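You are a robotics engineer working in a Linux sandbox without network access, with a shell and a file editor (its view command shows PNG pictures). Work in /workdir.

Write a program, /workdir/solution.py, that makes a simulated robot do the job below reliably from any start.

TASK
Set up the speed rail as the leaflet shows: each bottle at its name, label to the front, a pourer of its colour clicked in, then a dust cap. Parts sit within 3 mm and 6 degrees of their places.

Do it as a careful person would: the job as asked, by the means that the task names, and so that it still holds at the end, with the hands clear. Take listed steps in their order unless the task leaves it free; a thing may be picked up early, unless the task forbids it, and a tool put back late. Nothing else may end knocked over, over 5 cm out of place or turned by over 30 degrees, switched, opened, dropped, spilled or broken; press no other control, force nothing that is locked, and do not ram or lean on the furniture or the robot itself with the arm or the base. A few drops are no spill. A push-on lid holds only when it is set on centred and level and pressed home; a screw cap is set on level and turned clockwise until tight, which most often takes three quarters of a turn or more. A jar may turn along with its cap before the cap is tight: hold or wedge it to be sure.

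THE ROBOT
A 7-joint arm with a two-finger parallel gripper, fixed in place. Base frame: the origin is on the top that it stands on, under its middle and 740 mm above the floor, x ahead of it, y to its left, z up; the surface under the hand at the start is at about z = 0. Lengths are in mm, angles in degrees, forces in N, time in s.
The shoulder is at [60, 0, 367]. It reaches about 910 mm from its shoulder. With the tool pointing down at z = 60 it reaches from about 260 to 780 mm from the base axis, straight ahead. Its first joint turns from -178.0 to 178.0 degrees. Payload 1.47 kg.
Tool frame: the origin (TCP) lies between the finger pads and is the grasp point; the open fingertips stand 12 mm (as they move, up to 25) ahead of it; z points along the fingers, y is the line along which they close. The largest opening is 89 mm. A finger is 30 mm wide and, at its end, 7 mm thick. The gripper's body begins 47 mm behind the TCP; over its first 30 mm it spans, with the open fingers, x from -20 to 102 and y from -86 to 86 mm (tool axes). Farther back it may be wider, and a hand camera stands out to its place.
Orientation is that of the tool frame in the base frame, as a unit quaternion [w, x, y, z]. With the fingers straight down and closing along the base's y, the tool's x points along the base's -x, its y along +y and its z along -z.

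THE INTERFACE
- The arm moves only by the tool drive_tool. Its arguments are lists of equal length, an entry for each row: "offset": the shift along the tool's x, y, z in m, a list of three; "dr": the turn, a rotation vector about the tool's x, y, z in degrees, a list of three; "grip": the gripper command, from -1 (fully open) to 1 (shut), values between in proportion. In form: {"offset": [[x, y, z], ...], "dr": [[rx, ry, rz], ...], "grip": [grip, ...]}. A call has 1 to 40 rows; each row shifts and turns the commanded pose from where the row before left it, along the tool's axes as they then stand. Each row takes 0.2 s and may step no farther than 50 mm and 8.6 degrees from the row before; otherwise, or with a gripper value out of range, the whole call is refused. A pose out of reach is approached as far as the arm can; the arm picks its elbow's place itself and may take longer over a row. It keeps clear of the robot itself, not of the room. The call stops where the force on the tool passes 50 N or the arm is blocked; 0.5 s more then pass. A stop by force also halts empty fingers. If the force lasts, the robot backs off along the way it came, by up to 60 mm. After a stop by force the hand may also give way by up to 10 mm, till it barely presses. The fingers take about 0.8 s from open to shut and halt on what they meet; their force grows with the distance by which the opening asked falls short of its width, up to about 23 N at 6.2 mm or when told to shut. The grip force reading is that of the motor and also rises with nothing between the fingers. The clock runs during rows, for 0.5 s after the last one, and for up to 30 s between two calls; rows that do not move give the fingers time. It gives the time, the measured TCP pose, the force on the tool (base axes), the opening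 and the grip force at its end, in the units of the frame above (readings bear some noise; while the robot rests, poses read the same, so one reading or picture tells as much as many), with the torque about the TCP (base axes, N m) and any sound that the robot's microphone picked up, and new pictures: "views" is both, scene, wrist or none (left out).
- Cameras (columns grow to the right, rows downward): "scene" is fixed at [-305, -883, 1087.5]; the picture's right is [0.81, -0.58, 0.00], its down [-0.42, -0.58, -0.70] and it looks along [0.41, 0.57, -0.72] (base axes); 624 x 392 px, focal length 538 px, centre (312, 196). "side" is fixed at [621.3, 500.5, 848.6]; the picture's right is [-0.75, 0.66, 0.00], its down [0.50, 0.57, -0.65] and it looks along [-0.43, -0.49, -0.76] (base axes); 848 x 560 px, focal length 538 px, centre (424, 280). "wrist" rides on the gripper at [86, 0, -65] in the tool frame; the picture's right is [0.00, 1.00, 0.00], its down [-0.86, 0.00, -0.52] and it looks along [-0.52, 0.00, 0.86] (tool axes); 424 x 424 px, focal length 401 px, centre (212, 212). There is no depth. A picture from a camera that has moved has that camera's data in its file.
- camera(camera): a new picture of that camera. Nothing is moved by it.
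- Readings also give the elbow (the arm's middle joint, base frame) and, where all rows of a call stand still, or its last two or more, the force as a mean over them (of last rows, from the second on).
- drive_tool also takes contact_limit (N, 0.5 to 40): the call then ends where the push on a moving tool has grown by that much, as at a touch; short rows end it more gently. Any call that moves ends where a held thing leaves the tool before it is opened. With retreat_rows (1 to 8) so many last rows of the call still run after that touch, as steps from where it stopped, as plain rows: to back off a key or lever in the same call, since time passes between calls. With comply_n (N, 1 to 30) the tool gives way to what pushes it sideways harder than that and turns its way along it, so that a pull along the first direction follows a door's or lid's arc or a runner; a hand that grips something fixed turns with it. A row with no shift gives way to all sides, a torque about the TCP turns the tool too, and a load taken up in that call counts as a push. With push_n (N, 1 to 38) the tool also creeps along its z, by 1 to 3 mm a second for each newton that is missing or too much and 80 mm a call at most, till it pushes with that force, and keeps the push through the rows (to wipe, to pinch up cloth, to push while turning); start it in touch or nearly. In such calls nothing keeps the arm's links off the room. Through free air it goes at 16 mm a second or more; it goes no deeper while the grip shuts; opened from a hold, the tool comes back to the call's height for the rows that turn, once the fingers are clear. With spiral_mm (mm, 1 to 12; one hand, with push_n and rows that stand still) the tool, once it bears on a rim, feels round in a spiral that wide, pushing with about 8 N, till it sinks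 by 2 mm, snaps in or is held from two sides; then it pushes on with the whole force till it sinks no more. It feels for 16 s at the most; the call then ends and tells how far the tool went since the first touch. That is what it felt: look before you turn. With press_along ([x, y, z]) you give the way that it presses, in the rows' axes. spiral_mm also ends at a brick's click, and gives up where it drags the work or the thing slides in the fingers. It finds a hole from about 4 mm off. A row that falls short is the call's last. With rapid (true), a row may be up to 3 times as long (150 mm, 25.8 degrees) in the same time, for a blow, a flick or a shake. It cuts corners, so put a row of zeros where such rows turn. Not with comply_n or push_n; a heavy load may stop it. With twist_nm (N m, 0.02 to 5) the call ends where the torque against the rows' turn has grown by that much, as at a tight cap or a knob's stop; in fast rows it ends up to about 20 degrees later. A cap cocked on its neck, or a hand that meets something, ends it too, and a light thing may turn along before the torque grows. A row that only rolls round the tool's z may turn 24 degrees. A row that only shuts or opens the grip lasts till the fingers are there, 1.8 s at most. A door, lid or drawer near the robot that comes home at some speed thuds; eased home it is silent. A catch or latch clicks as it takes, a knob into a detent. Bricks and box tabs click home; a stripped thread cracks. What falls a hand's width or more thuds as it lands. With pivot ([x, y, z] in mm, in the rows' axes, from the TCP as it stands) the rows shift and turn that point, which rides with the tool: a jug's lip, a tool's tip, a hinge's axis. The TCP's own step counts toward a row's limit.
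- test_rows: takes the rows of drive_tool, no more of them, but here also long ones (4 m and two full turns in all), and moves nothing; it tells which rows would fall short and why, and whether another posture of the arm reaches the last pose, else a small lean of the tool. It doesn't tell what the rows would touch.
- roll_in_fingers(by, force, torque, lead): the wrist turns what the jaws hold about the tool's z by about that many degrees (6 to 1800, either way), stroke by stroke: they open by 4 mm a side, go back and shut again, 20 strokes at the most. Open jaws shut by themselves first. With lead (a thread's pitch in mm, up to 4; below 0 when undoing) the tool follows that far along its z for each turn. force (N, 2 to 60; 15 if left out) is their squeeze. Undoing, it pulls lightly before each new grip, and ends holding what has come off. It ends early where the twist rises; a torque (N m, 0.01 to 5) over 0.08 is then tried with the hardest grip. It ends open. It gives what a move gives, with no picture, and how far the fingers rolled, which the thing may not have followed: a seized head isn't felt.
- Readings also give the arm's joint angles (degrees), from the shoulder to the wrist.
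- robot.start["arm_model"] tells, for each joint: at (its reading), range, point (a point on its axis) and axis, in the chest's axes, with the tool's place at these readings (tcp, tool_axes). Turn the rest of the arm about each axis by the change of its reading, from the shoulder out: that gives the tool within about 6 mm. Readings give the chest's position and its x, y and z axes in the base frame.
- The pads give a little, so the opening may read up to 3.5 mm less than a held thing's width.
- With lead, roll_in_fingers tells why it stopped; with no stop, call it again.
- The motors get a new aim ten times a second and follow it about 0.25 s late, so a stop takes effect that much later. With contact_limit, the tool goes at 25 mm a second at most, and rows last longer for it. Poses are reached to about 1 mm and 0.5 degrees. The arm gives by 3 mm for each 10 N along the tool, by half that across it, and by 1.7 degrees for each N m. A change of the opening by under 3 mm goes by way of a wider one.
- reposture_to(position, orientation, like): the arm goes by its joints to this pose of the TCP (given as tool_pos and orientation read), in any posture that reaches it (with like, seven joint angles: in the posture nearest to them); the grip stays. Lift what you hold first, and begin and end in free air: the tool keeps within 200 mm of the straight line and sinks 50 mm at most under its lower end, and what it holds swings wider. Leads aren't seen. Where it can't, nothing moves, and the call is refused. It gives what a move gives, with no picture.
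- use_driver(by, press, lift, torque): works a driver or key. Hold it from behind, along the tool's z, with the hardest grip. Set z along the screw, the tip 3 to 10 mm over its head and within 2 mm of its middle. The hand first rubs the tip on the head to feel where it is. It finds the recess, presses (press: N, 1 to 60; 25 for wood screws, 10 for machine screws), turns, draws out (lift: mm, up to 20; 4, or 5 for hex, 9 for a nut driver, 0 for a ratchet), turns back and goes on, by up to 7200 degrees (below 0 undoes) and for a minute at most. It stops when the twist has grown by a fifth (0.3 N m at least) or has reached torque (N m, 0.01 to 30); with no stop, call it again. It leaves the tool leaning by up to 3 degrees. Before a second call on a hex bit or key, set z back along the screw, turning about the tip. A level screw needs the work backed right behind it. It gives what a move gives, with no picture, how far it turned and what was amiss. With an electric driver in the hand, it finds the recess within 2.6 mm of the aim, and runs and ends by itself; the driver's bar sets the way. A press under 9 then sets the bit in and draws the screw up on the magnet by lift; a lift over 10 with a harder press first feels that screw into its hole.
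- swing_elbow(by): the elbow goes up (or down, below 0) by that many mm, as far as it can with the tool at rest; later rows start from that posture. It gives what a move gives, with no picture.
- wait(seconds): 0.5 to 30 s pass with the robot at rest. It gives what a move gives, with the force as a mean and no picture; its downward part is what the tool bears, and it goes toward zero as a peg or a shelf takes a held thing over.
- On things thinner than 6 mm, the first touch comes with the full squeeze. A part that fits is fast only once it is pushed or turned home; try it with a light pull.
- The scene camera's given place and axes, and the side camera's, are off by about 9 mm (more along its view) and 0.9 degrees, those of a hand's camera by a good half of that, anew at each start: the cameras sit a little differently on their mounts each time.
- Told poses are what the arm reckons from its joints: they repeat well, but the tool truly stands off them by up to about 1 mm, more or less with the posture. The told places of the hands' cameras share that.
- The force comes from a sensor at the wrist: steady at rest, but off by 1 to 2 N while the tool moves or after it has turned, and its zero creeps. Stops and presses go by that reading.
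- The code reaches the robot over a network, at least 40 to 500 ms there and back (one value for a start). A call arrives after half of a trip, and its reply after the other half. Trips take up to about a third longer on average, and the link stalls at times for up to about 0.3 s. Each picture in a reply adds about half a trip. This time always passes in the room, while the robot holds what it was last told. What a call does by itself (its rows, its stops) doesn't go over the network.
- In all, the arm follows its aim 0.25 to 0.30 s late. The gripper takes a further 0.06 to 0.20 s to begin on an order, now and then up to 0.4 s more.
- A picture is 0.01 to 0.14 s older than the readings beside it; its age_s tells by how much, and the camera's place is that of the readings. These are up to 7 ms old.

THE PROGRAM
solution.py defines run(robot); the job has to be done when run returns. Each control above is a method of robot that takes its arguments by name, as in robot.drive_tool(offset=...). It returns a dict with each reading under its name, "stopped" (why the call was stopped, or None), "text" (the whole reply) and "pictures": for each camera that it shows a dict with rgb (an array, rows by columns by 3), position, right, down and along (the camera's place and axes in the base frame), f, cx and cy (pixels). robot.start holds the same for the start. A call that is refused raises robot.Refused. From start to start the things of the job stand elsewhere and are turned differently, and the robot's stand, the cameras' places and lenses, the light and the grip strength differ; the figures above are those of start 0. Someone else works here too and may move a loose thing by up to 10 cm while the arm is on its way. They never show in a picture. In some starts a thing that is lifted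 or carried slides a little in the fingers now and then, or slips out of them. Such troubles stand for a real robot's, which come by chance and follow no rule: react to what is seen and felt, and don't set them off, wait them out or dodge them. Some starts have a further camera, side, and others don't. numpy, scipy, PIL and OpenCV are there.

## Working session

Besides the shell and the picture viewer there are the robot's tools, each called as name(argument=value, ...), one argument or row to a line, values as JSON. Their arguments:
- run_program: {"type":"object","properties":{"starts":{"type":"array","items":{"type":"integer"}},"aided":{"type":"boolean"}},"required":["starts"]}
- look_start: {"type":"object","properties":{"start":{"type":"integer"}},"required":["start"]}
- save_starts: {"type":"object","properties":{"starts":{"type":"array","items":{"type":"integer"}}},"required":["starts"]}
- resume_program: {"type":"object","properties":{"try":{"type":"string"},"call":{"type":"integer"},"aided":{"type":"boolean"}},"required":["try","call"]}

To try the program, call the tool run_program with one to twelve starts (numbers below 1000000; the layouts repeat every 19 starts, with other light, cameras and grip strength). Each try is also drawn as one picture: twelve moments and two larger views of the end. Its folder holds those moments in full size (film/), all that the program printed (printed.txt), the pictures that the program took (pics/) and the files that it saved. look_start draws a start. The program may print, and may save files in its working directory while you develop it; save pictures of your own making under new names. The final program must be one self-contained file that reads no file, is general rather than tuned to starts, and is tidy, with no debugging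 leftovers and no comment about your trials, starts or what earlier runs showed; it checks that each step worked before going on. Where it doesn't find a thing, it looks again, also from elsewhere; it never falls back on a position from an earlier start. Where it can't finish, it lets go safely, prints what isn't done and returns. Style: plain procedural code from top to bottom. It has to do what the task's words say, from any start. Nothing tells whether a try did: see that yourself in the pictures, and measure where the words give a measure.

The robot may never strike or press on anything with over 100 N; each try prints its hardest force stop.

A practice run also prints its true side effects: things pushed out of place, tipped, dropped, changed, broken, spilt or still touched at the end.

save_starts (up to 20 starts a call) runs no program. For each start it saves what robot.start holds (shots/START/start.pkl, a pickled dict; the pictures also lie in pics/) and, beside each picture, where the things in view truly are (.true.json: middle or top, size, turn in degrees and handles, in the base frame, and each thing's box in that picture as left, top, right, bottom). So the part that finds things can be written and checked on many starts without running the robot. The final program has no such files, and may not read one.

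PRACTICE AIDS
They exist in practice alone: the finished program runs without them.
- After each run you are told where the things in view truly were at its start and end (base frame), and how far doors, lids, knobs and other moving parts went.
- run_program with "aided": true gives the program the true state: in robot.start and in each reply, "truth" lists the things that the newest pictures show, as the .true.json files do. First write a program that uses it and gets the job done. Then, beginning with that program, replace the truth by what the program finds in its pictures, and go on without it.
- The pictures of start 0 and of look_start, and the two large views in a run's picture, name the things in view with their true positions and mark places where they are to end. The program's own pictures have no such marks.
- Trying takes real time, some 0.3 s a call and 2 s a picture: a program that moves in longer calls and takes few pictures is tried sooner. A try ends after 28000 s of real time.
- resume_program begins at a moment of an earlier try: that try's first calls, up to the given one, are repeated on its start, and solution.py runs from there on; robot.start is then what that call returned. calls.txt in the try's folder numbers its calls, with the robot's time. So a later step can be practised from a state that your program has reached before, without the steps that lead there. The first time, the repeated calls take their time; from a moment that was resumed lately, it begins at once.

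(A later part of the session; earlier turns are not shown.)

```bash
cd /workdir && cat dev/build.sh && wc -l dev/p*.py solution.py && cat dev/p0_head.py dev/p2_motion.py
```

```text
#!/bin/bash
cd /workdir/dev; cat p[0-9]_*.py "$@" > ../solution.py; python -m py_compile ../solution.py; wc -l ../solution.py
   188 dev/p0_head.py
   492 dev/p1_vision.py
   250 dev/p2_motion.py
   583 dev/p3_steps.py
  1513 solution.py
  3026 total
"""Set up the speed rail: six bottles, then their pourers, then the dust caps.

Lengths are in mm, angles in degrees, places in the base frame. A part is a dict
with its kind, its colour, the middle of its underside (foot) and its axis. The
hand's attitude is a heading (the way its camera side faces), a lean (of the
wrist toward that side) and a cant (sideways); in grasps it has no cant.
"""
from contextlib import suppress
from itertools import product

import cv2
import numpy as np
from scipy import ndimage
from scipy.optimize import least_squares
from scipy.spatial.distance import cdist
from scipy.spatial.transform import Rotation

# The leaflet's order, from left to right as seen from the front.
SYRUPS = ['cola', 'orange', 'berry', 'lime', 'tonic', 'lemon']
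COLOURS = ['brown', 'orange', 'red', 'green', 'blue', 'yellow']
# Hue, its spread, and the least saturation of a pale and of a plain surface.
HUES = dict(brown=(23, 18, 0.09, 0.24), orange=(22, 12, 0.33, 0.5), red=(-4, 13, 0.24, 0.42),
            green=(115, 40, 0.15, 0.3), blue=(220, 25, 0.2, 0.38), yellow=(50, 12, 0.34, 0.52))
BROWN_PLASTIC = (4, 26, 0.1, 0.1)

RAIL_SIZE = np.array([444.0, 84.0, 42.0])
WELL_PITCH, WELL_RADIUS = 72.0, 27.5
TRAY_SIZE = np.array([180.0, 100.0, 12.0])
TRAY_PITCH, TRAY_ROW = 60.0, 26.0
LABEL_HALF_ANGLE = 66.7
LEAFLET_SIZE = (425.0, 305.0)

# Each kind of part is a solid of revolution; heights count from its foot.
#   solid: (height, radius) along the opaque body    flanks: the same at both ends of straight sides
#   rims: its sharp circles                          sole, shank: rims and flanks that show only when it lies
#   core: (from, to, radius) of the coloured piece   balls: spheres that make up its bulk
#   least: the merit that a find needs               seat: the foot's height once it is in place
#   standing: (TCP height, width) of the grasp       lying: (pad height, width, depth under the axis)
#   holds: (pad height, width, turn of the hand) of the grasps that will do to shift it while it lies
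SHAPES = {
    'bottle': dict(solid=[(0, 21.5), (4, 24.5), (100, 25), (112, 23.5)], length=156,
                   flanks=[(45, 25.3, 98, 25.8), (133, 12.3, 147, 12.3)],
                   rims=[(112, 23.5), (156, 13.5)], sole=[(0, 21.5)], shank=[(10, 24.8, 40, 25.2)], core=(2, 112, 24),
                   balls=[(18, 27), (46, 27), (74, 27), (102, 27), (130, 15), (146, 15)],
                   least=0.08, seat=6.0, standing=(159, 26.5), lying=(70, 51, 21),
                   holds=[(70, 51, 0), (48, 51, 0), (88, 51, 0)]),
    'pourer': dict(solid=[(0, 7.5), (19.7, 8), (19.8, 13.5), (30.3, 13.5), (32, 12), (32.1, 5.2), (66, 3)], length=66,
                   flanks=[(21, 13.55, 29, 13.55), (42, 4.6, 53, 3.9), (55, 3.8, 63, 3.3)],
                   rims=[(19.8, 13.6), (30.3, 13.6), (66, 2.1)], sole=[(0.3, 7.5)],
                   shank=[(2, 7.8, 9, 8), (11, 8, 18, 8.2)], core=(20, 31, 13.5),
                   balls=[(8, 9), (26, 15), (43, 6), (53, 5), (62, 5)],
                   least=0.14, seat=142.0, standing=(41, 27.5), lying=(25.5, 27.5, 10),
                   holds=[(25.5, 27.5, 0), (33, 66, 90), (61, 8, 0)]),
    'cap': dict(solid=[(0, 9.2), (39, 9.25), (41, 8)], length=41,
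                flanks=[(2, 9.27, 36, 9.27)],
                rims=[(0, 9.15), (39.9, 8.95)], sole=[], shank=[], core=(0, 41, 9.25),
                balls=[(8, 10), (21, 10), (34, 10)],
                least=0.26, seat=174.0, standing=(43, 18.5), lying=(25, 18.5, 7),
                holds=[(20, 18.5, 0), (20.5, 41, 90), (5, 18.5, 0), (36, 18.5, 0)]),
}
COLLAR_HOLD = (171, 27)

UP = np.array([0.0, 0.0, 1.0])
SHOULDER = np.array([60.0, 0.0, 367.0])
PLATE = np.array([5.0, 43.5, 50.0]), np.eye(3), np.array([135.0, 173.5, 50.0])
POLE = np.array([-95.0, 178.0, 600.0]), np.eye(3), np.array([30.0, 30.0, 500.0])
CRUISE_HEIGHT, SWEEP_RADIUS, EASY_REACH = 360.0, 340.0, 420.0
OPEN, GAPE = 88.8, 16.0
EYE = np.array([86.0, 0.0, -65.0])
GAZE = np.array([-0.517, 0.0, 0.856])

# What is known so far of the robot and of the room.
hand = {}
room = {}


# ---------------------------------------------------------------- geometry

def unit(v):
    return v / np.maximum(np.linalg.norm(v, axis=-1, keepdims=True), 1e-9)


def wrap(angle):
    return (angle + 180) % 360 - 180


def ramp(x, low, high):
    return np.clip((x - low) / (high - low), 0, 1)


def without(things, skip):
    return [thing for thing in things if not any(thing is other for other in skip)]


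def toward(angle):
    a = np.radians(angle)
    return np.stack([np.cos(a), np.sin(a), np.zeros_like(a)], -1)


def bearing(v):
    return np.degrees(np.arctan2(v[..., 1], v[..., 0]))


def span(v):
    """Length of v as seen from above."""
    return np.hypot(v[..., 0], v[..., 1])


def azimuth(p):
    return bearing(p - SHOULDER)


def at_height(p, z):
    return p * np.array([1.0, 1.0, 0.0]) + np.multiply.outer(z, UP)


def polar(angle, radius, z):
    return at_height(SHOULDER + np.expand_dims(radius, -1) * toward(angle), z)


def turn(vector):
    return Rotation.from_rotvec(vector, degrees=True).as_matrix()


def angle_about(axis, start, end):
    return np.degrees(np.arctan2((np.cross(start, end) * axis).sum(-1), (start * end).sum(-1)))


def attitude(heading, lean, cant=0.0):
    angles = np.stack(np.broadcast_arrays(heading, cant, lean), -1)
    return Rotation.from_euler('ZXY', angles, degrees=True).as_matrix() * [1, -1, -1]


def heading_of(rotation):
    return bearing(rotation[..., 1]) + 90


def lean_for(upward):
    """The lean at which this direction in the tool's axes points up."""
    return np.degrees(np.arctan2(-upward[0], -upward[2]))


def box_distance(points, box):
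    centre, axes, half = box
    beyond = np.abs((points - centre) @ axes) - half
    return np.linalg.norm(np.maximum(beyond, 0), axis=-1) + np.minimum(beyond.max(-1), 0)


def middle(part):
    low, high, _ = SHAPES[part['kind']]['core']
    return part['foot'] + part['axis'] * (low + high) / 2


def end_for_end(part):
    return dict(part, foot=2 * middle(part) - part['foot'], axis=-part['axis'])


def tilt(part):
    return np.degrees(np.arccos(np.clip(part['axis'][2], -1, 1)))


def balls_of(part):
    heights, radii = np.array(SHAPES[part['kind']]['balls'], float).T
    return np.column_stack([part['foot'] + heights[:, None] * part['axis'], radii])


def into_tool(part, place, rotation):
    return dict(part, foot=(part['foot'] - place) @ rotation, axis=part['axis'] @ rotation)


def out_of_tool(part, place, rotation):
    return dict(part, foot=place + rotation @ part['foot'], axis=rotation @ part['axis'])


def wells(rail):
    """Middles of the six wells' mouths for a rail at (x, y, yaw)."""
    return at_height(rail, RAIL_SIZE[2]) + toward(rail[2]) * WELL_PITCH * (np.arange(6)[:, None] - 2.5)


def rail_box(rail):
    return at_height(rail, RAIL_SIZE[2] / 2), turn(UP * rail[2]), RAIL_SIZE / 2


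def finger_reach(opening):
    """How far the fingertips stand ahead of the TCP."""
    return 25.3 - 13.3 * (opening / OPEN) ** 3


# ---------------------------------------------------------------- where the arm can go

def posture(places, rotations):
    """For tool poses, with the elbow up: joint angles, elbow, wrist, and the room left (below 0: none; 1: ample)."""
    upper_arm, forearm, crook_length, hand_length = 297.7, 351.2, 76.0, 247.0
    pointing = rotations[:, :, 2]
    heel = places - hand_length * pointing - SHOULDER
    along = toward(bearing(heel))
    for _ in range(6):
        hinge = unit(np.cross(along, pointing))
        crook = np.cross(pointing, hinge)
        wrist = heel - crook_length * crook
        stretch, out = np.linalg.norm(wrist, axis=1), toward(bearing(wrist))
        spread = (upper_arm ** 2 + stretch ** 2 - forearm ** 2) / (2 * upper_arm * stretch)
        rise = np.arctan2(span(wrist), wrist[:, 2]) - np.arccos(np.clip(spread, -1, 1))
        elbow = upper_arm * (np.sin(rise)[:, None] * out + np.cos(rise)[:, None] * UP)
        slope = np.arctan2(((wrist - elbow) * out).sum(1), (wrist - elbow)[:, 2]) + np.radians(12.75)
        along = np.sin(slope)[:, None] * out + np.cos(slope)[:, None] * UP
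    shoulder = np.degrees(rise) - 10.16
    joints = np.column_stack([
        bearing(wrist), shoulder, 0 * rise, np.degrees(slope) - shoulder, angle_about(along, np.cross(UP, out), hinge),
        angle_about(hinge, along, pointing), angle_about(pointing, crook, rotations[:, :, 0])])
    slack = np.min([(stretch - 140) / 40, (645 - stretch) / 40, (joints[:, 5] - 8) / 25, (150 - joints[:, 5]) / 25,
                    (168 - np.abs(joints[:, 6])) / 25, (115 - np.abs(joints[:, 4])) / 35,
                    (108 - joints[:, 0]) / 10, ((wrist * toward(bearing(heel))).sum(1) - 60) / 60,
                    (span(places + rotations @ EYE - SHOULDER) - 125) / 40, (span(places - SHOULDER) - 110) / 30], 0)
    return joints, elbow + SHOULDER, wrist + SHOULDER, slack


def hand_balls(opening):
    """Spheres (x, y, z, radius) in the tool's axes: those of the fingertips, and those of the rest of the hand."""
    tip, half = finger_reach(opening), opening / 2
    tips, rest = [], [(86, 0, -68, 24), (68, 0, -92, 14), (48, 0, -115, 14), (-46, 0, -105, 30),
                      (0, 0, -105, 44), (0, 0, -150, 48), (0, 0, -200, 55), (0, 0, -250, 65)]
    for side in (-1, 1):
        tips += [(x, side * (half + 3.5), tip - z, 4) for x in (-12, -4, 4, 12) for z in (3, 12)]
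        tips += [(x, side * (half + 8), tip - z, 8) for x in (-9, 9) for z in (24, 36)]
        rest += [(0, side * (half + 15), tip - 52, 16), (0, side * (0.6 * half + 40), -60, 20), (0, side * 22, -72, 26)]
    return np.array(tips, float), np.array(rest, float)


def clearance(places, rotations, opening, skip=(), load=None, floor=None):
    """For tool poses, the least gap between the hand, forearm or load and the things in the room."""
    tips, rest = hand_balls(opening)
    balls = np.concatenate([tips, rest] + ([balls_of(load)] if load else []))
    _, elbow, wrist, _ = posture(places, rotations)
    forearm = wrist[:, None] + (elbow - wrist)[:, None] * np.array([0, 0.2, 0.4])[:, None]
    centres = np.concatenate([places[:, None] + balls[:, :3] @ rotations.transpose(0, 2, 1), forearm], 1)
    radii = np.append(balls[:, 3], [75, 70, 70])
    gaps = room_distance(centres, skip) - radii
    heights = centres[..., 2] - radii
    return np.minimum(gaps.min(1), heights[:, len(tips):].min(1) if floor is None else heights.min(1) - floor)


def room_distance(points, skip=()):
    """How far points are from the robot's plate, the furnishings, the unseen space behind the leaflet and the parts."""
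    boxes = [PLATE, POLE] + without(room['trays'], skip)
    if room['leaflet']:
        centre, axes, _ = room['leaflet']
        behind = turn(UP * bearing(axes[:, 1]))
        boxes += [room['leaflet'], (centre + 230 * behind[:, 0], behind, np.array([100, 420, 900]))]
    if room['rail'] is not None:
        boxes.append(rail_box(room['rail']))
    gaps = [box_distance(points, box) for box in boxes]
    for part in without(room['loose'] + list(room['seated'].values()), skip):
        balls = balls_of(part)
        gaps.append((cdist(points.reshape(-1, 3), balls[:, :3]) - balls[:, 3]).min(1).reshape(points.shape[:-1]))
    return np.min(gaps, 0)


def sight_gap(points, eyes, skip):
    """How widely the lines of sight from the eyes to the points pass the things in the room."""
    way = points[:, None] + unit(eyes - points)[:, None] * np.arange(14, 220, 6.0)[:, None]
    return room_distance(way, skip).min(1)


def pose_costs(places, rotations, opening, skip=(), lifts=(0, 25, 55), margin=0.0):
    """How awkward each tool pose is, with the way straight down to it; infinite where it can't be taken."""
    slack = np.min([posture(places + lift * UP, rotations)[3] for lift in lifts], 0)
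    gap = np.min([clearance(places + lift * UP, rotations, opening, skip) for lift in lifts], 0) - margin
    return np.where((slack > 0) & (gap > 0), 3 * ramp(slack, 1, 0) ** 2 + 4 * ramp(gap, 12, 0) ** 2, np.inf)


# ---------------------------------------------------------------- moving

def note(reply):
    """Take over the readings of a reply; the aim follows them where the arm did not arrive."""
    w, x, y, z = reply['orientation']
    place, rotation = np.array(reply['tool_pos'], float), Rotation.from_quat([x, y, z, w]).as_matrix()
    hand.update(pose=(place, rotation), joints=np.array(reply['joint angles']), width=reply['grip_width'])
    hand['heard'] += str(reply.get('heard') or '')
    if reply['stopped'] or 'aim' not in hand or not is_at(*hand['aim'], 2.5):
        hand['aim'] = hand['pose']
    if hand['load'] and (hand['width'] < 5 or 'left the tool' in (reply['stopped'] or '')):
        kind, hand['load'], room['stale'] = hand['load']['kind'], None, True
        raise RuntimeError(f'the {kind} slipped out of the fingers')
    return reply


def is_at(place, rotation, tolerance):
    turned = Rotation.from_matrix(hand['pose'][1].T @ rotation).magnitude()
    return np.linalg.norm(hand['pose'][0] - place) < tolerance and np.degrees(turned) < tolerance / 2


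def drive(robot, poses, step=45.0, **options):
    """Go through the poses along straight lines; tells whether the robot got through without a stop."""
    (place, rotation), rows = hand['aim'], []
    for goal, goal_rotation in poses:
        spin = Rotation.from_matrix(rotation.T @ goal_rotation).as_rotvec(degrees=True)
        count = int(max(np.linalg.norm(goal - place) / step, np.linalg.norm(spin) / 8.4)) + 1
        shift = (goal - place) / count
        for _ in range(count):
            offset = shift @ rotation / 1000
            place, rotation = place + shift, rotation @ turn(spin / count)
            rows.append((offset.tolist(), (spin / count).tolist(), (place, rotation)))
    for first in range(0, len(rows), 40):
        offsets, spins, aims = zip(*rows[first:first + 40])
        hand['aim'] = aims[-1]
        reply = note(robot.drive_tool(offset=list(offsets), dr=list(spins), grip=[hand['grip']] * len(aims), **options))
        if reply['stopped'] or not is_at(*aims[-1], 12):
            return False
    return True


def shift_by(robot, shift, **options):
    return drive(robot, [(hand['aim'][0] + shift, hand['aim'][1])], **options)


def set_opening(robot, opening):
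    grip = float(np.clip(1 - 2 * opening / OPEN, -1, 1))
    if grip != hand['grip']:
        hand['grip'] = grip
        shift_by(robot, 0)


def route(place, rotation):
    """Poses that lead round the robot's column to the goal, raised over things and kept within reach."""
    ends, last_roll = [], posture(place[None], rotation[None])[0][0, 6]
    for p, r, roll in ((*hand['aim'], hand['joints'][6]), (place, rotation, last_roll)):
        ends.append([azimuth(p), span(p - SHOULDER), p[2], wrap(heading_of(r) - azimuth(p) + roll) - roll,
                     lean_for(r[2]), -np.degrees(np.arcsin(r[2, 1]))])
    change = np.subtract(ends[1], ends[0])
    length = np.linalg.norm([np.radians(change[0]) * max(ends[0][1], ends[1][1], SWEEP_RADIUS), *change[1:3]])
    turning = np.linalg.norm([change[0] + change[3], *change[4:]])
    count = int(max(length / (26 if hand['load'] else 40), turning / 8)) + 2
    angle, radius, height, roll, lean, cant = np.linspace(*ends, count).T
    swept = np.abs(angle - angle[0])
    radius += np.clip(SWEEP_RADIUS - radius, 0, 7 * np.minimum(swept, swept[::-1]))
    rotations = attitude(angle + roll, np.minimum(lean, 28) if length > 120 else lean, cant)
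    floor = max([70] + [160 for part in room['loose'] if part['kind'] == 'bottle'])
    for _ in range(30):
        places = polar(angle, radius, height)
        cramped = posture(places, rotations)[3] < 0
        low = clearance(places, rotations, hand['width'], load=hand['load'], floor=floor) < 12
        if not (cramped | low).any():
            break
        radius += np.clip(EASY_REACH - radius, -10, 10) * ndimage.maximum_filter1d(cramped | low & (height > 400), 3)
        height = np.minimum(height + 12 * ndimage.maximum_filter1d(low, 3), 540)
        height = np.minimum(np.maximum.accumulate(height), np.maximum.accumulate(height[::-1])[::-1])
    first, last = int(np.allclose(places[0], hand['aim'][0])), count - int(np.allclose(places[-1], place))
    return list(zip(places, rotations))[first:last] + [(place, rotation)]


def twist():
    """How far each joint stands from the plain posture."""
    place, rotation = hand['pose']
    return hand['joints'] - posture(place[None], rotation[None])[0][0]


def reposture(robot, place, rotation, joints):
    try:
        reply = robot.reposture_to(position=place.tolist(), like=joints.tolist(),
                                   orientation=np.roll(Rotation.from_matrix(rotation).as_quat(), 1).tolist())
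    except robot.Refused:
        return False
    hand['aim'] = place, rotation
    return not note(reply)['stopped']


def follow_route(robot, place, rotation):
    """Drive to a pose leg by leg. The elbow drifts along straight rows, so it is eased back after each leg."""
    poses = route(place, rotation)
    for first in range(0, len(poses), 6):
        if not drive(robot, poses[first:first + 6]):
            return False
        drift = np.abs(twist()[:3]).max()
        if drift > 18:
            reposture(robot, *hand['aim'], hand['joints'] - twist() * min(1, 30 / drift))
    return True


def cross_over(robot, place, rotation):
    """Rise above everything and go by the joints to the plain posture over this pose; tells whether that worked."""
    place = at_height(place, max(place[2], CRUISE_HEIGHT))
    joints, _, _, slack = posture(place[None], rotation[None])
    if slack[0] < 0:
        return False
    if hand['aim'][0][2] < CRUISE_HEIGHT - 5:
        drive(robot, route(at_height(hand['aim'][0], CRUISE_HEIGHT), hand['aim'][1]))
    return hand['pose'][0][2] > CRUISE_HEIGHT - 30 and reposture(robot, place, rotation, joints[0])


def straighten_arm(robot):
    """Take the plain posture in the middle of the arm's range."""
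    angle = np.clip(azimuth(hand['pose'][0]), -80, 80)
    for radius, height in ((390, 440), (450, 520), (330, 560)):
        place, rotation = polar(angle, radius, height), attitude(angle, 15)
        follow_route(robot, place, rotation)
        if cross_over(robot, place, rotation) and not is_twisted():
            return


def is_twisted():
    return np.abs(twist()[:3]).max() > 35


def travel(robot, place, rotation):
    """Go to a pose in free air; the empty hand goes far by the joints."""
    if not hand['load'] and (span(place - hand['pose'][0]) > 160 or is_twisted()):
        cross_over(robot, place, rotation)
    if is_twisted():
        straighten_arm(robot)
    if not (is_at(place, rotation, 2) or follow_route(robot, place, rotation)):
        straighten_arm(robot)
        if not follow_route(robot, place, rotation):
            raise RuntimeError('the arm did not get to its goal')


def take_view(robot, distance):
    return make_view(robot.camera(camera='wrist')['pictures']['wrist'], *hand['pose'], hand['width'], distance)


def look_at(robot, targets, distance, headings, lean=0.0, skip=()):
    """A clear view from one of the headings onto its target, as nearly as can be at that distance and lean."""
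    heading, extra_lean, extra = np.stack(np.meshgrid(
        headings[0] + np.arange(0, 360, 10.0), [0, 12, -10, -20, -30], [0, 60, 140]), -1).reshape(-1, 3).T
    aside = np.abs(wrap(heading[:, None] - headings))
    targets = np.broadcast_to(targets, (len(headings), 3))[aside.argmin(1)]
    rotations = attitude(heading, lean + extra_lean)
    eyes = targets - rotations @ GAZE * (distance + extra)[:, None]
    places = eyes - rotations @ EYE
    costs = pose_costs(places, rotations, hand['width'], lifts=(0,), margin=15)
    costs += aside.min(1) / 25 + np.abs(extra_lean) / 20 + extra / 70 + 5 * ramp(sight_gap(targets, eyes, skip), 9, -1)
    best = costs.argmin()
    if np.isinf(costs[best]):
        raise RuntimeError('there is no place to look from')
    travel(robot, places[best], rotations[best])
    return take_view(robot, distance + extra[best])
```

```bash
cd /workdir && cat dev/p3_steps.py | head -420
```

```text
# ---------------------------------------------------------------- taking stock

def survey(robot, pattern):
    """Views of the whole table; each pattern looks from other places."""
    radius, height, lean, shift = ((370, 520, -28, 0), (480, 450, -8, 6), (440, 480, -42, -12))[pattern]
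    set_opening(robot, OPEN)
    views = []
    for angle in np.arange(-98, 99, 28) * (1 if azimuth(hand['pose'][0]) < 0 else -1) + shift:
        with suppress(RuntimeError):
            travel(robot, polar(angle, radius, height), attitude(angle, lean))
        views.append(take_view(robot, height + 70))
    return views


def measure_room(robot):
    """Find the rail, the leaflet and the camera's true mount; tells whether the rail was found."""
    views = []
    for pattern in range(3):
        views += survey(robot, pattern)
        room.update(white=table_white(views[:8]), mount=np.zeros(6))
        room.update(rail=find_rail(views), leaflet=find_leaflet(views))
        if room['rail'] is None or not calibrate(views):
            continue
        list_parts(views)
        mouths, back = wells(room['rail']), room['rail'][2] + 90
        stations = [(mouths[1], 330, 70, 0), (mouths[1], 300, 0, 15), (mouths.mean(0), 360, 0, -10),
                    (mouths[4], 300, 0, 15), (mouths[4], 330, -70, 0)]
        close = []
        for target, distance, aside, lean in stations[::1 if hand['pose'][0][1] > 0 else -1]:
            with suppress(RuntimeError):
                close.append(look_at(robot, target, distance, [back + aside], lean))
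        if calibrate(close + views):
            room['leaflet'] = find_leaflet(views) or room['leaflet']
            list_parts(views)
            room['trays'] = list_trays()
            return True
    return False


def is_same(part, other):
    alike = (part['kind'], part['colour']) == (other['kind'], other['colour'])
    return alike and (part['kind'] != 'cap' or span(middle(part) - middle(other)) < 15)


def list_parts(views):
    """Bring the list of the parts that are not yet in place up to date; what the views miss stays on it."""
    wanted = [(kind, colour_of(kind, well))
              for kind, well in product(SHAPES, range(6)) if (kind, well) not in room['seated']]
    found = [part for sort in dict.fromkeys(wanted)
             for part in find(search(*sort, views), views, wanted.count(sort), [])]
    missed = [part for part in room['loose'] if not any(is_same(part, other) for other in found)]
    room.update(loose=found + missed, views=views, stale=False)


def take_stock(robot, pattern):
    """Survey the table anew; what fell may also have shifted the rail or the leaflet."""
    views = survey(robot, pattern)
    if pattern == 0:
        calibrate(views, doubt=0.001)
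        room['leaflet'] = find_leaflet(views) or room['leaflet']
    list_parts(views)


def list_trays():
    """The trays as boxes: each has a row of three pourers along one side and its caps along the other."""
    pourers, caps = [[part['foot'] for part in room['loose'] if part['kind'] == kind] for kind in ('pourer', 'cap')]
    trays = []
    for foot in pourers:
        beside = [other for other in pourers if abs(span(other - foot) - TRAY_PITCH) < 8]
        if len(beside) == 2 and caps:
            axes = turn(UP * bearing(beside[0] - beside[1]))
            inward = axes[:, 1] * np.sign(min(caps - foot, key=span) @ axes[:, 1])
            trays.append((at_height(foot + TRAY_ROW * inward, TRAY_SIZE[2] / 2), axes, TRAY_SIZE / 2))
    return trays


def colour_of(kind, well):
    return 'black' if kind == 'cap' else COLOURS[well]


def look_closely(robot, guess):
    """Two views of the place where a part is thought to be."""
    spot, is_bottle = middle(guess), guess['kind'] == 'bottle'
    set_opening(robot, OPEN if is_bottle or tilt(guess) > 30 else max(hand['width'], 45))
    distance, aside = (310, 55) if is_bottle else (260, 35)
    aside *= -1 if hand['joints'][6] > 0 else 1
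    return [look_at(robot, spot, distance, [azimuth(spot) + side], skip=[guess]) for side in (aside, -aside)]


def locate(robot, kind, well):
    """The loose part that this well needs, freshly measured, and the views of it.

    If it is not where it is listed, the table is surveyed anew; last of all, faint likenesses get a close look.
    """
    colour, patterns, hunches = colour_of(kind, well), [0, 1, 2], []
    for _ in range(22):
        known = [part for part in room['loose'] if (part['kind'], part['colour']) == (kind, colour)]
        if patterns and (room['stale'] or not known):
            take_stock(robot, patterns.pop(0))
            hunches += candidates(search(kind, colour, room['views']), room['views'], hunches)[:3]
            continue
        if not known + hunches:
            break
        known.sort(key=lambda part: (sum(is_same(part, other) for other in room['stuck']), tilt(part) > 30,
                                     span(middle(part) - wells(room['rail'])[well])))
        guess, found = (known or hunches).pop(0), []
        radius, leeway = (30, 12) if tilt(guess) < 30 else (130, 30)
        with suppress(RuntimeError):
            views = look_closely(robot, guess)
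            found = find(search(kind, colour, views, middle(guess), radius) + [guess], views, 1, known)
        room.update(loose=without(room['loose'], [guess]) + found, stale=not found)
        if found and span(middle(found[0]) - middle(guess)) < leeway:
            return found[0], views
    return None, []


def point_closed_end_first(robot, cap, views):
    """Make a cap's axis run from its dark bore to its closed end; tells whether its ends could be told apart."""
    for lean in (15, 8, 22, None):
        ahead, behind = [bore_darkness(cap, way, views) for way in (1, -1)]
        if abs(ahead - behind) > 0.6 or lean is None:
            break
        ways = np.array([way for way, seen in ((1, ahead), (-1, behind)) if abs(seen) < 0.6] or [1, -1])[:, None]
        ends = middle(cap) + 20 * ways * cap['axis']
        views.append(look_at(robot, ends, 240, bearing(ways * cap['axis']), lean, [cap]))
    if ahead > behind:
        cap.update(end_for_end(cap))
    return abs(ahead - behind) > 0.3


def read_label(robot, bottle, views):
    """Note the way the label faces, looking from further sides; tells whether an edge of it came into plain view."""
    for lean in (10, 0, -8, 15, None):
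        bottle['facing'], exact = label_bearing(bottle, views)
        if exact or lean is None:
            return exact
        edges = bottle['facing'] + np.array([-1, 1]) * LABEL_HALF_ANGLE
        spots = bottle['foot'] + 26 * toward(edges) + 85 * UP
        views = views + [look_at(robot, spots, 250, edges + [-8, 8], lean, [bottle])]
        bottle.update(refine(bottle, views, freedoms([1, 1, 0.05], [0, 0, 0]), 4))


def free_spots(near):
    """Bare places on the table with room around them, the handiest first."""
    spots = polar(*np.mgrid[-100:101:4, 320:521:25].reshape(2, -1), 0.0)
    patches = spots[:, None] + np.concatenate([r * toward(np.arange(0, 360, 30.0)) for r in (20, 45, 70)])
    bare, seen = 0, 0.01
    for view in room['views']:
        pixels = project(view, patches)
        rgb, free = sample(view['rgb'], pixels) / room['white'], sample(view['free'], pixels)
        bare, seen = bare + free * (rgb.min(2) > 0.68) * (np.ptp(rgb, axis=2) < 0.045), seen + free
    worth = (np.minimum(room_distance(spots + 25 * UP), 130) - 0.12 * span(spots - near)
             - 500 * (bare / seen < 0.4).mean(1))
    return spots[np.argsort(-worth)[:25]]


# ---------------------------------------------------------------- choosing a grasp

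def grasp_poses(part, headings, lean, hold=None, aside=0.0):
    """Tool poses that put the pads round the part, and the part's width between them."""
    shape, rotations = SHAPES[part['kind']], attitude(headings, lean)
    if tilt(part) < 30:
        height, width = hold or shape['standing']
        return np.tile(part['foot'] + height * part['axis'], (len(headings), 1)), rotations, width
    height, width, depth = shape['lying']
    height, width = hold or (height, width)
    spot = part['foot'] + height * part['axis']
    lowest = finger_reach(width) * np.cos(np.radians(lean)) + 15 * abs(np.sin(np.radians(lean)))
    pad = [aside or np.clip(lean / 2, -12, 12), 0, finger_reach(width) - 4]
    return at_height(spot - rotations @ pad, max(spot[2] - depth, 2.5) + lowest), rotations, width


def upright_poses(load, foot, headings):
    """Tool poses that hold the load upright with its foot there."""
    rotations = attitude(headings, lean_for(load['axis']))
    return foot - rotations @ load['foot'], rotations


def seat_of(kind, well):
    below = room['seated'].get(('pourer', well)) or room['seated'].get(('bottle', well))
    return at_height(below['foot'] if below and kind != 'bottle' else wells(room['rail'])[well], SHAPES[kind]['seat'])


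def parts_in(well):
    return [part for (_, place), part in room['seated'].items() if place == well]


def plan_transfer(part, well, hold=None):
    """The best grasp that lets the part go straight to its seat: (pose, width, heading there), or None."""
    back, standing = room['rail'][2] + 90, tilt(part) < 30
    ring, skip = np.arange(-180, 180, 6.0), [part] + (room['trays'] if standing else [])
    headings = ring + part.get('facing', 0) if standing else np.array([bearing(-part['axis'])])
    leans = {18: 0, 10: 0.4, 27: 0.6, 0: 1} if standing else {-45: 0, -36: 0, -27: 0, -15: 0}
    if span(part['foot'] - seat_of(part['kind'], well)) < 10:
        skip += parts_in(well)
    best, plan = np.inf, None
    for lean, effort in leans.items():
        places, rotations, width = grasp_poses(part, headings, lean, hold)
        load = into_tool(part, places[0], rotations[0])
        if lean_for(load['axis']) > 66:
            continue
        costs = effort + pose_costs(places, rotations, width + GAPE, skip)[:, None] + np.abs(ring) / 90
        costs += pose_costs(*upright_poses(load, seat_of(part['kind'], well), back + ring), width + GAPE,
                            skip + parts_in(well))
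        costs += (np.abs(wrap(headings - azimuth(places))) / 400 + times_tried(places, rotations))[:, None]
        if 'facing' in part:
            askew = np.abs(wrap(part['facing'] + 180 + ring - headings[:, None]))
            costs += (askew > 1) * (4 + askew / 12)
        pick, put = np.unravel_index(costs.argmin(), costs.shape)
        if costs[pick, put] < best:
            best, plan = costs[pick, put], ((places[pick], rotations[pick]), width, back + ring[put])
    return plan


def plan_rearranging(part):
    """The best grasp of a lying part, to stand a bottle up or else to lay it elsewhere.

    Gives the pose, the part's width, the extra opening that a skew grasp needs, and whether it can be stood up.
    """
    ways, skews = np.repeat([180, 0], 5), np.tile([0, -12, 12, -24, 24], 2)
    shape, options = SHAPES[part['kind']], []
    for rank, (height, width, across) in enumerate(shape['holds']):
        width = shape['lying'][1] if across and tilt(part) > 150 else width
        for lean, aside in product((-45, -38, -25, -12, 0, 8, 15, 22), (0, -10, 10) if across else (0,)):
            headings = bearing(part['axis']) + across + ways + skews
            places, rotations, _ = grasp_poses(part, headings, lean, (height, width), aside)
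            for place, rotation, way, skew in zip(places, rotations, ways, np.abs(skews)):
                stands = (part['kind'], rank, way, skew) == ('bottle', 0, 180, 0) and lean + tilt(part) < 60
                cost = pose_costs(place[None], rotation[None], width + GAPE + skew / 2, [part])[0]
                cost += 5 * times_tried(place, rotation) + abs(aside) / 9
                cost += 0 if stands else 4 + rank + skew / 8 + abs(lean) / 50
                options.append((cost, ((place, rotation), width, skew / 2, stands)))
    cost, plan = min(options, key=lambda option: option[0])
    return plan if np.isfinite(cost) else None


def plan_shove(part):
    """A stroke of the shut fingers that shoves the part toward a free spot: (place, rotation, shift), or None."""
    centre, balls = middle(part), balls_of(part)
    goal, height = free_spots(centre)[0], max(min(centre[2], part['foot'][2]) - 7, 2.5)
    rotations = attitude(*np.mgrid[0:360:15, -30:31:10, -24:25:12].reshape(3, -1))
    tips = rotations[:, :, 2] * finger_reach(0) - np.outer(np.abs(rotations[:, 2, :2]) @ [15, 7], UP)
    strokes = product(toward(bearing(part['axis']) + np.arange(0, 360, 10.0)), (30, 70, 140))
    for way, length in sorted(strokes, key=lambda stroke: span(centre + stroke[0] * stroke[1] - goal)):
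        passage = balls[:, :3] + way * np.linspace(0, length, 8)[:, None, None]
        gaps = (room_distance(passage, [part]) - balls[:, 3]).min(1)
        if gaps.min() < min(gaps[0], 0) - 4:
            continue
        line = centre - np.outer(np.arange(150), way)
        behind = line[(span(line[:, None] - balls[:, :3]) < balls[:, 3] + 20).any(1)][-1]
        for aside in (0, -7, 7, -12, 12):
            start, shift = at_height(behind + aside * np.cross(UP, way), height), (length + 20) * way
            track = start + 4 * UP + np.outer(np.linspace(0, 1, 8), shift)
            if room_distance(track, [part]).min() < 7 or any(span(start - other) < 9 for other in room['strokes']):
                continue
            costs = sum(pose_costs(start - tips + share * shift, rotations, 0, [part] if share else [])
                        for share in (0, 0.5, 1))
            if np.isfinite(costs.min()):
                room['strokes'].append(start)
                return start - tips[costs.argmin()], rotations[costs.argmin()], shift
    return None


def plan_setting_down(upright):
    """A pose that puts the load on a free spot of the table: standing, or lying as suits the next grasp.

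    What is upside down is set down aslant, so that it comes to lie.
    """
    load, headings = hand['load'], np.arange(0, 360, 10.0)
    lean = lean_for(load['axis'] if upright else hand['pose'][1][2])
    if tilt(held()) > 150:
        lean += 42 if lean < -5 else -42
    rotations = attitude(headings, lean)
    feet, axes = rotations @ load['foot'], rotations @ load['axis']
    heights, radii = np.array(SHAPES[load['kind']]['solid']).T
    lowest = feet[0, 2] + (heights * axes[0, 2] - radii * span(axes[0])).min()
    options = []
    for rank, spot in enumerate(free_spots(hand['pose'][0])):
        places = at_height(spot - rotations @ middle(load), -lowest)
        costs = pose_costs(places, rotations, hand['width'] + GAPE) + rank / 15
        if not upright:
            costs += np.minimum(pose_costs(at_height(places, 30.0), attitude(bearing(-axes), -45), 60), 9)
        options.append((costs.min(), places[costs.argmin()], rotations[costs.argmin()]))
    cost, place, rotation = min(options, key=lambda option: option[0])
    if np.isinf(cost):
        raise RuntimeError('there is no free spot on the table')
    return place, rotation


def times_tried(places, rotations):
    """How often much the same grasps have already come to nothing."""
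    return sum(((span(places - place) < 25) & (np.abs(rotations[..., 1] @ rotation[:, 1]) > 0.9)
                for place, rotation in room['grasps']), np.zeros(places.shape[:-1]))


# ---------------------------------------------------------------- handling

def held():
    return out_of_tool(hand['load'], *hand['pose'])


def pick_up(robot, part, views, pose, width, wider=0.0):
    """Look once more from just above the part, then close the fingers on it."""
    place, rotation = pose
    set_opening(robot, width + GAPE + wider)
    travel(robot, place + 52 * UP, rotation)
    view = take_view(robot, 200)
    now = refine(part, [view], freedoms([3, 3, 0.05], [0, 0, 0]), 6)
    if now['support'] < 0.5 or span(now['foot'] - part['foot']) > 4.5:
        raise RuntimeError(f"the {part['kind']} is no longer where it was")
    now = settle(part, views + [view], 3)
    place = place + (middle(now) - middle(part)) * [1, 1, tilt(part) < 30]
    if not drive(robot, [(place + 40 * UP, rotation), (place, rotation)], contact_limit=6):
        if hand['pose'][0][2] > place[2] + 3:
            raise RuntimeError(f"the hand met something on its way down to the {part['kind']}")
        shift_by(robot, 3 * UP)
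    load = into_tool(now, *hand['pose'])
    if abs(load['axis'][1]) < 0.7:
        load.update(foot=load['foot'] * [1, 0, 1], axis=unit(load['axis'] * [1, 0, 1]))
    # The fingertips advance as they shut, so they are shut fully only once they have met the part.
    for opening in (width - 10, 0):
        set_opening(robot, opening)
        if abs(hand['width'] - width) > 4.5:
            raise RuntimeError(f"the fingers did not close on the {part['kind']}")
    room['loose'] = without(room['loose'], [part])
    hand.update(load=load, source=hand['pose'])


def let_go(robot):
    """Open the fingers and rise clear; gives the part as it was left."""
    part, hand['load'] = held(), None
    set_opening(robot, hand['width'] + GAPE)
    shift_by(robot, 55 * UP, step=20)
    return part


def set_down(robot, place, rotation):
    travel(robot, place + 25 * UP, rotation)
    shift_by(robot, -32 * UP, step=2, contact_limit=4)
    return let_go(robot)


def shove(robot, part):
    """Push the part toward a free spot with the shut fingers; tells whether there is a stroke for that."""
    plan = plan_shove(part)
    if plan is None:
        return False
    place, rotation, shift = plan
    set_opening(robot, 0)
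    travel(robot, place + 55 * UP, rotation)
    if shift_by(robot, -55 * UP, contact_limit=5) or hand['pose'][0][2] < place[2] + 3:
        shift_by(robot, UP)
        shift_by(robot, shift, contact_limit=10)
        shift_by(robot, -3 * unit(shift))
        part['foot'] = part['foot'] + 0.7 * at_height(hand['pose'][0] - place, 0)
    shift_by(robot, 55 * UP, step=20)
    return True


def hover(robot, well, heading, height):
    """Hold the load upright with its foot that high over its seat, and line the two up by a picture."""
    kind = hand['load']['kind']
    place, rotation = upright_poses(hand['load'], seat_of(kind, well) + height * UP, heading)
    if not is_at(place, rotation, 40):
        travel(robot, place + 25 * UP, rotation)
    drive(robot, [(place, rotation)], step=12)
    view = take_view(robot, 150)
    doubt = 3 if abs(lean_for(hand['load']['axis'])) > 30 else 0.5 if kind == 'cap' else 1
    seen = refine(held(), [view], freedoms([doubt, 0.3, doubt], [0, doubt / 2, 0], hand['pose'][1]), 7)
    if seen['support'] > 0.55:
        hand['load'] = into_tool(seen, *hand['pose'])
    if kind != 'bottle':
        below = room['seated']['bottle' if kind == 'pourer' else 'pourer', well]
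        seen = refine(below, [view], freedoms([1.5, 1.5, 0.05], [0, 0, 0]), 4)
        if seen['support'] > 0.55:
            below['foot'] = seen['foot']
    goal = upright_poses(hand['load'], seat_of(kind, well) + (height - 4) * UP, heading)
    drive(robot, [(goal[0] + hand['aim'][0] - hand['pose'][0], goal[1])])
    shift_by(robot, (goal[0] - hand['pose'][0]) * 0.7 - 2 * UP)


def above_seat():
    return held()['foot'][2] - SHAPES[hand['load']['kind']]['seat']


def lower_to(robot, height, force):
    """Lower the load's foot to that height over its seat, feeling for the opening if it lands on a rim."""
    touched = not shift_by(robot, (height - above_seat()) * UP, step=3, contact_limit=force)
    if touched and above_seat() > max(height + 3, 10):
        note(robot.drive_tool(offset=[[0, 0, 0]] * 3, dr=[[0, 0, 0]] * 3, grip=[1] * 3, push_n=8, spiral_mm=5,
                              press_along=(-hand['pose'][1][2]).tolist()))
        hand['aim'] = hand['pose']
        if above_seat() > height + 3:
            shift_by(robot, (height - above_seat()) * UP, step=3, contact_limit=force)
    return above_seat() < max(height, 0) + 6


def bring_home(robot):
    """Lower the load till it rests on its seat, and press a pourer, harder each time, till it clicks."""
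    kind, hand['heard'] = hand['load']['kind'], ''
    entered = lower_to(robot, *dict(bottle=(-5, 6), pourer=(7, 4), cap=(-2, 3))[kind])
    if not entered or kind != 'pourer':
        return entered
    for force in (12, 20, 30):
        if 'snap' not in hand['heard']:
            shift_by(robot, -(above_seat() + force / 4) * UP, step=2, contact_limit=force)
    return 'snap' in hand['heard'] or -4 < above_seat() < 2


def insert(robot, well, heading):
    """Bring the load to its seat from above, lining it up anew if it does not go in."""
    kind = hand['load']['kind']
    start = dict(bottle=50, pourer=31, cap=46)[kind]
    for _ in range(3):
        hover(robot, well, heading, start)
        if bring_home(robot):
            return
        shift_by(robot, (start - above_seat()) * UP, step=8)
    raise RuntimeError(f'the {kind} does not go in')
```

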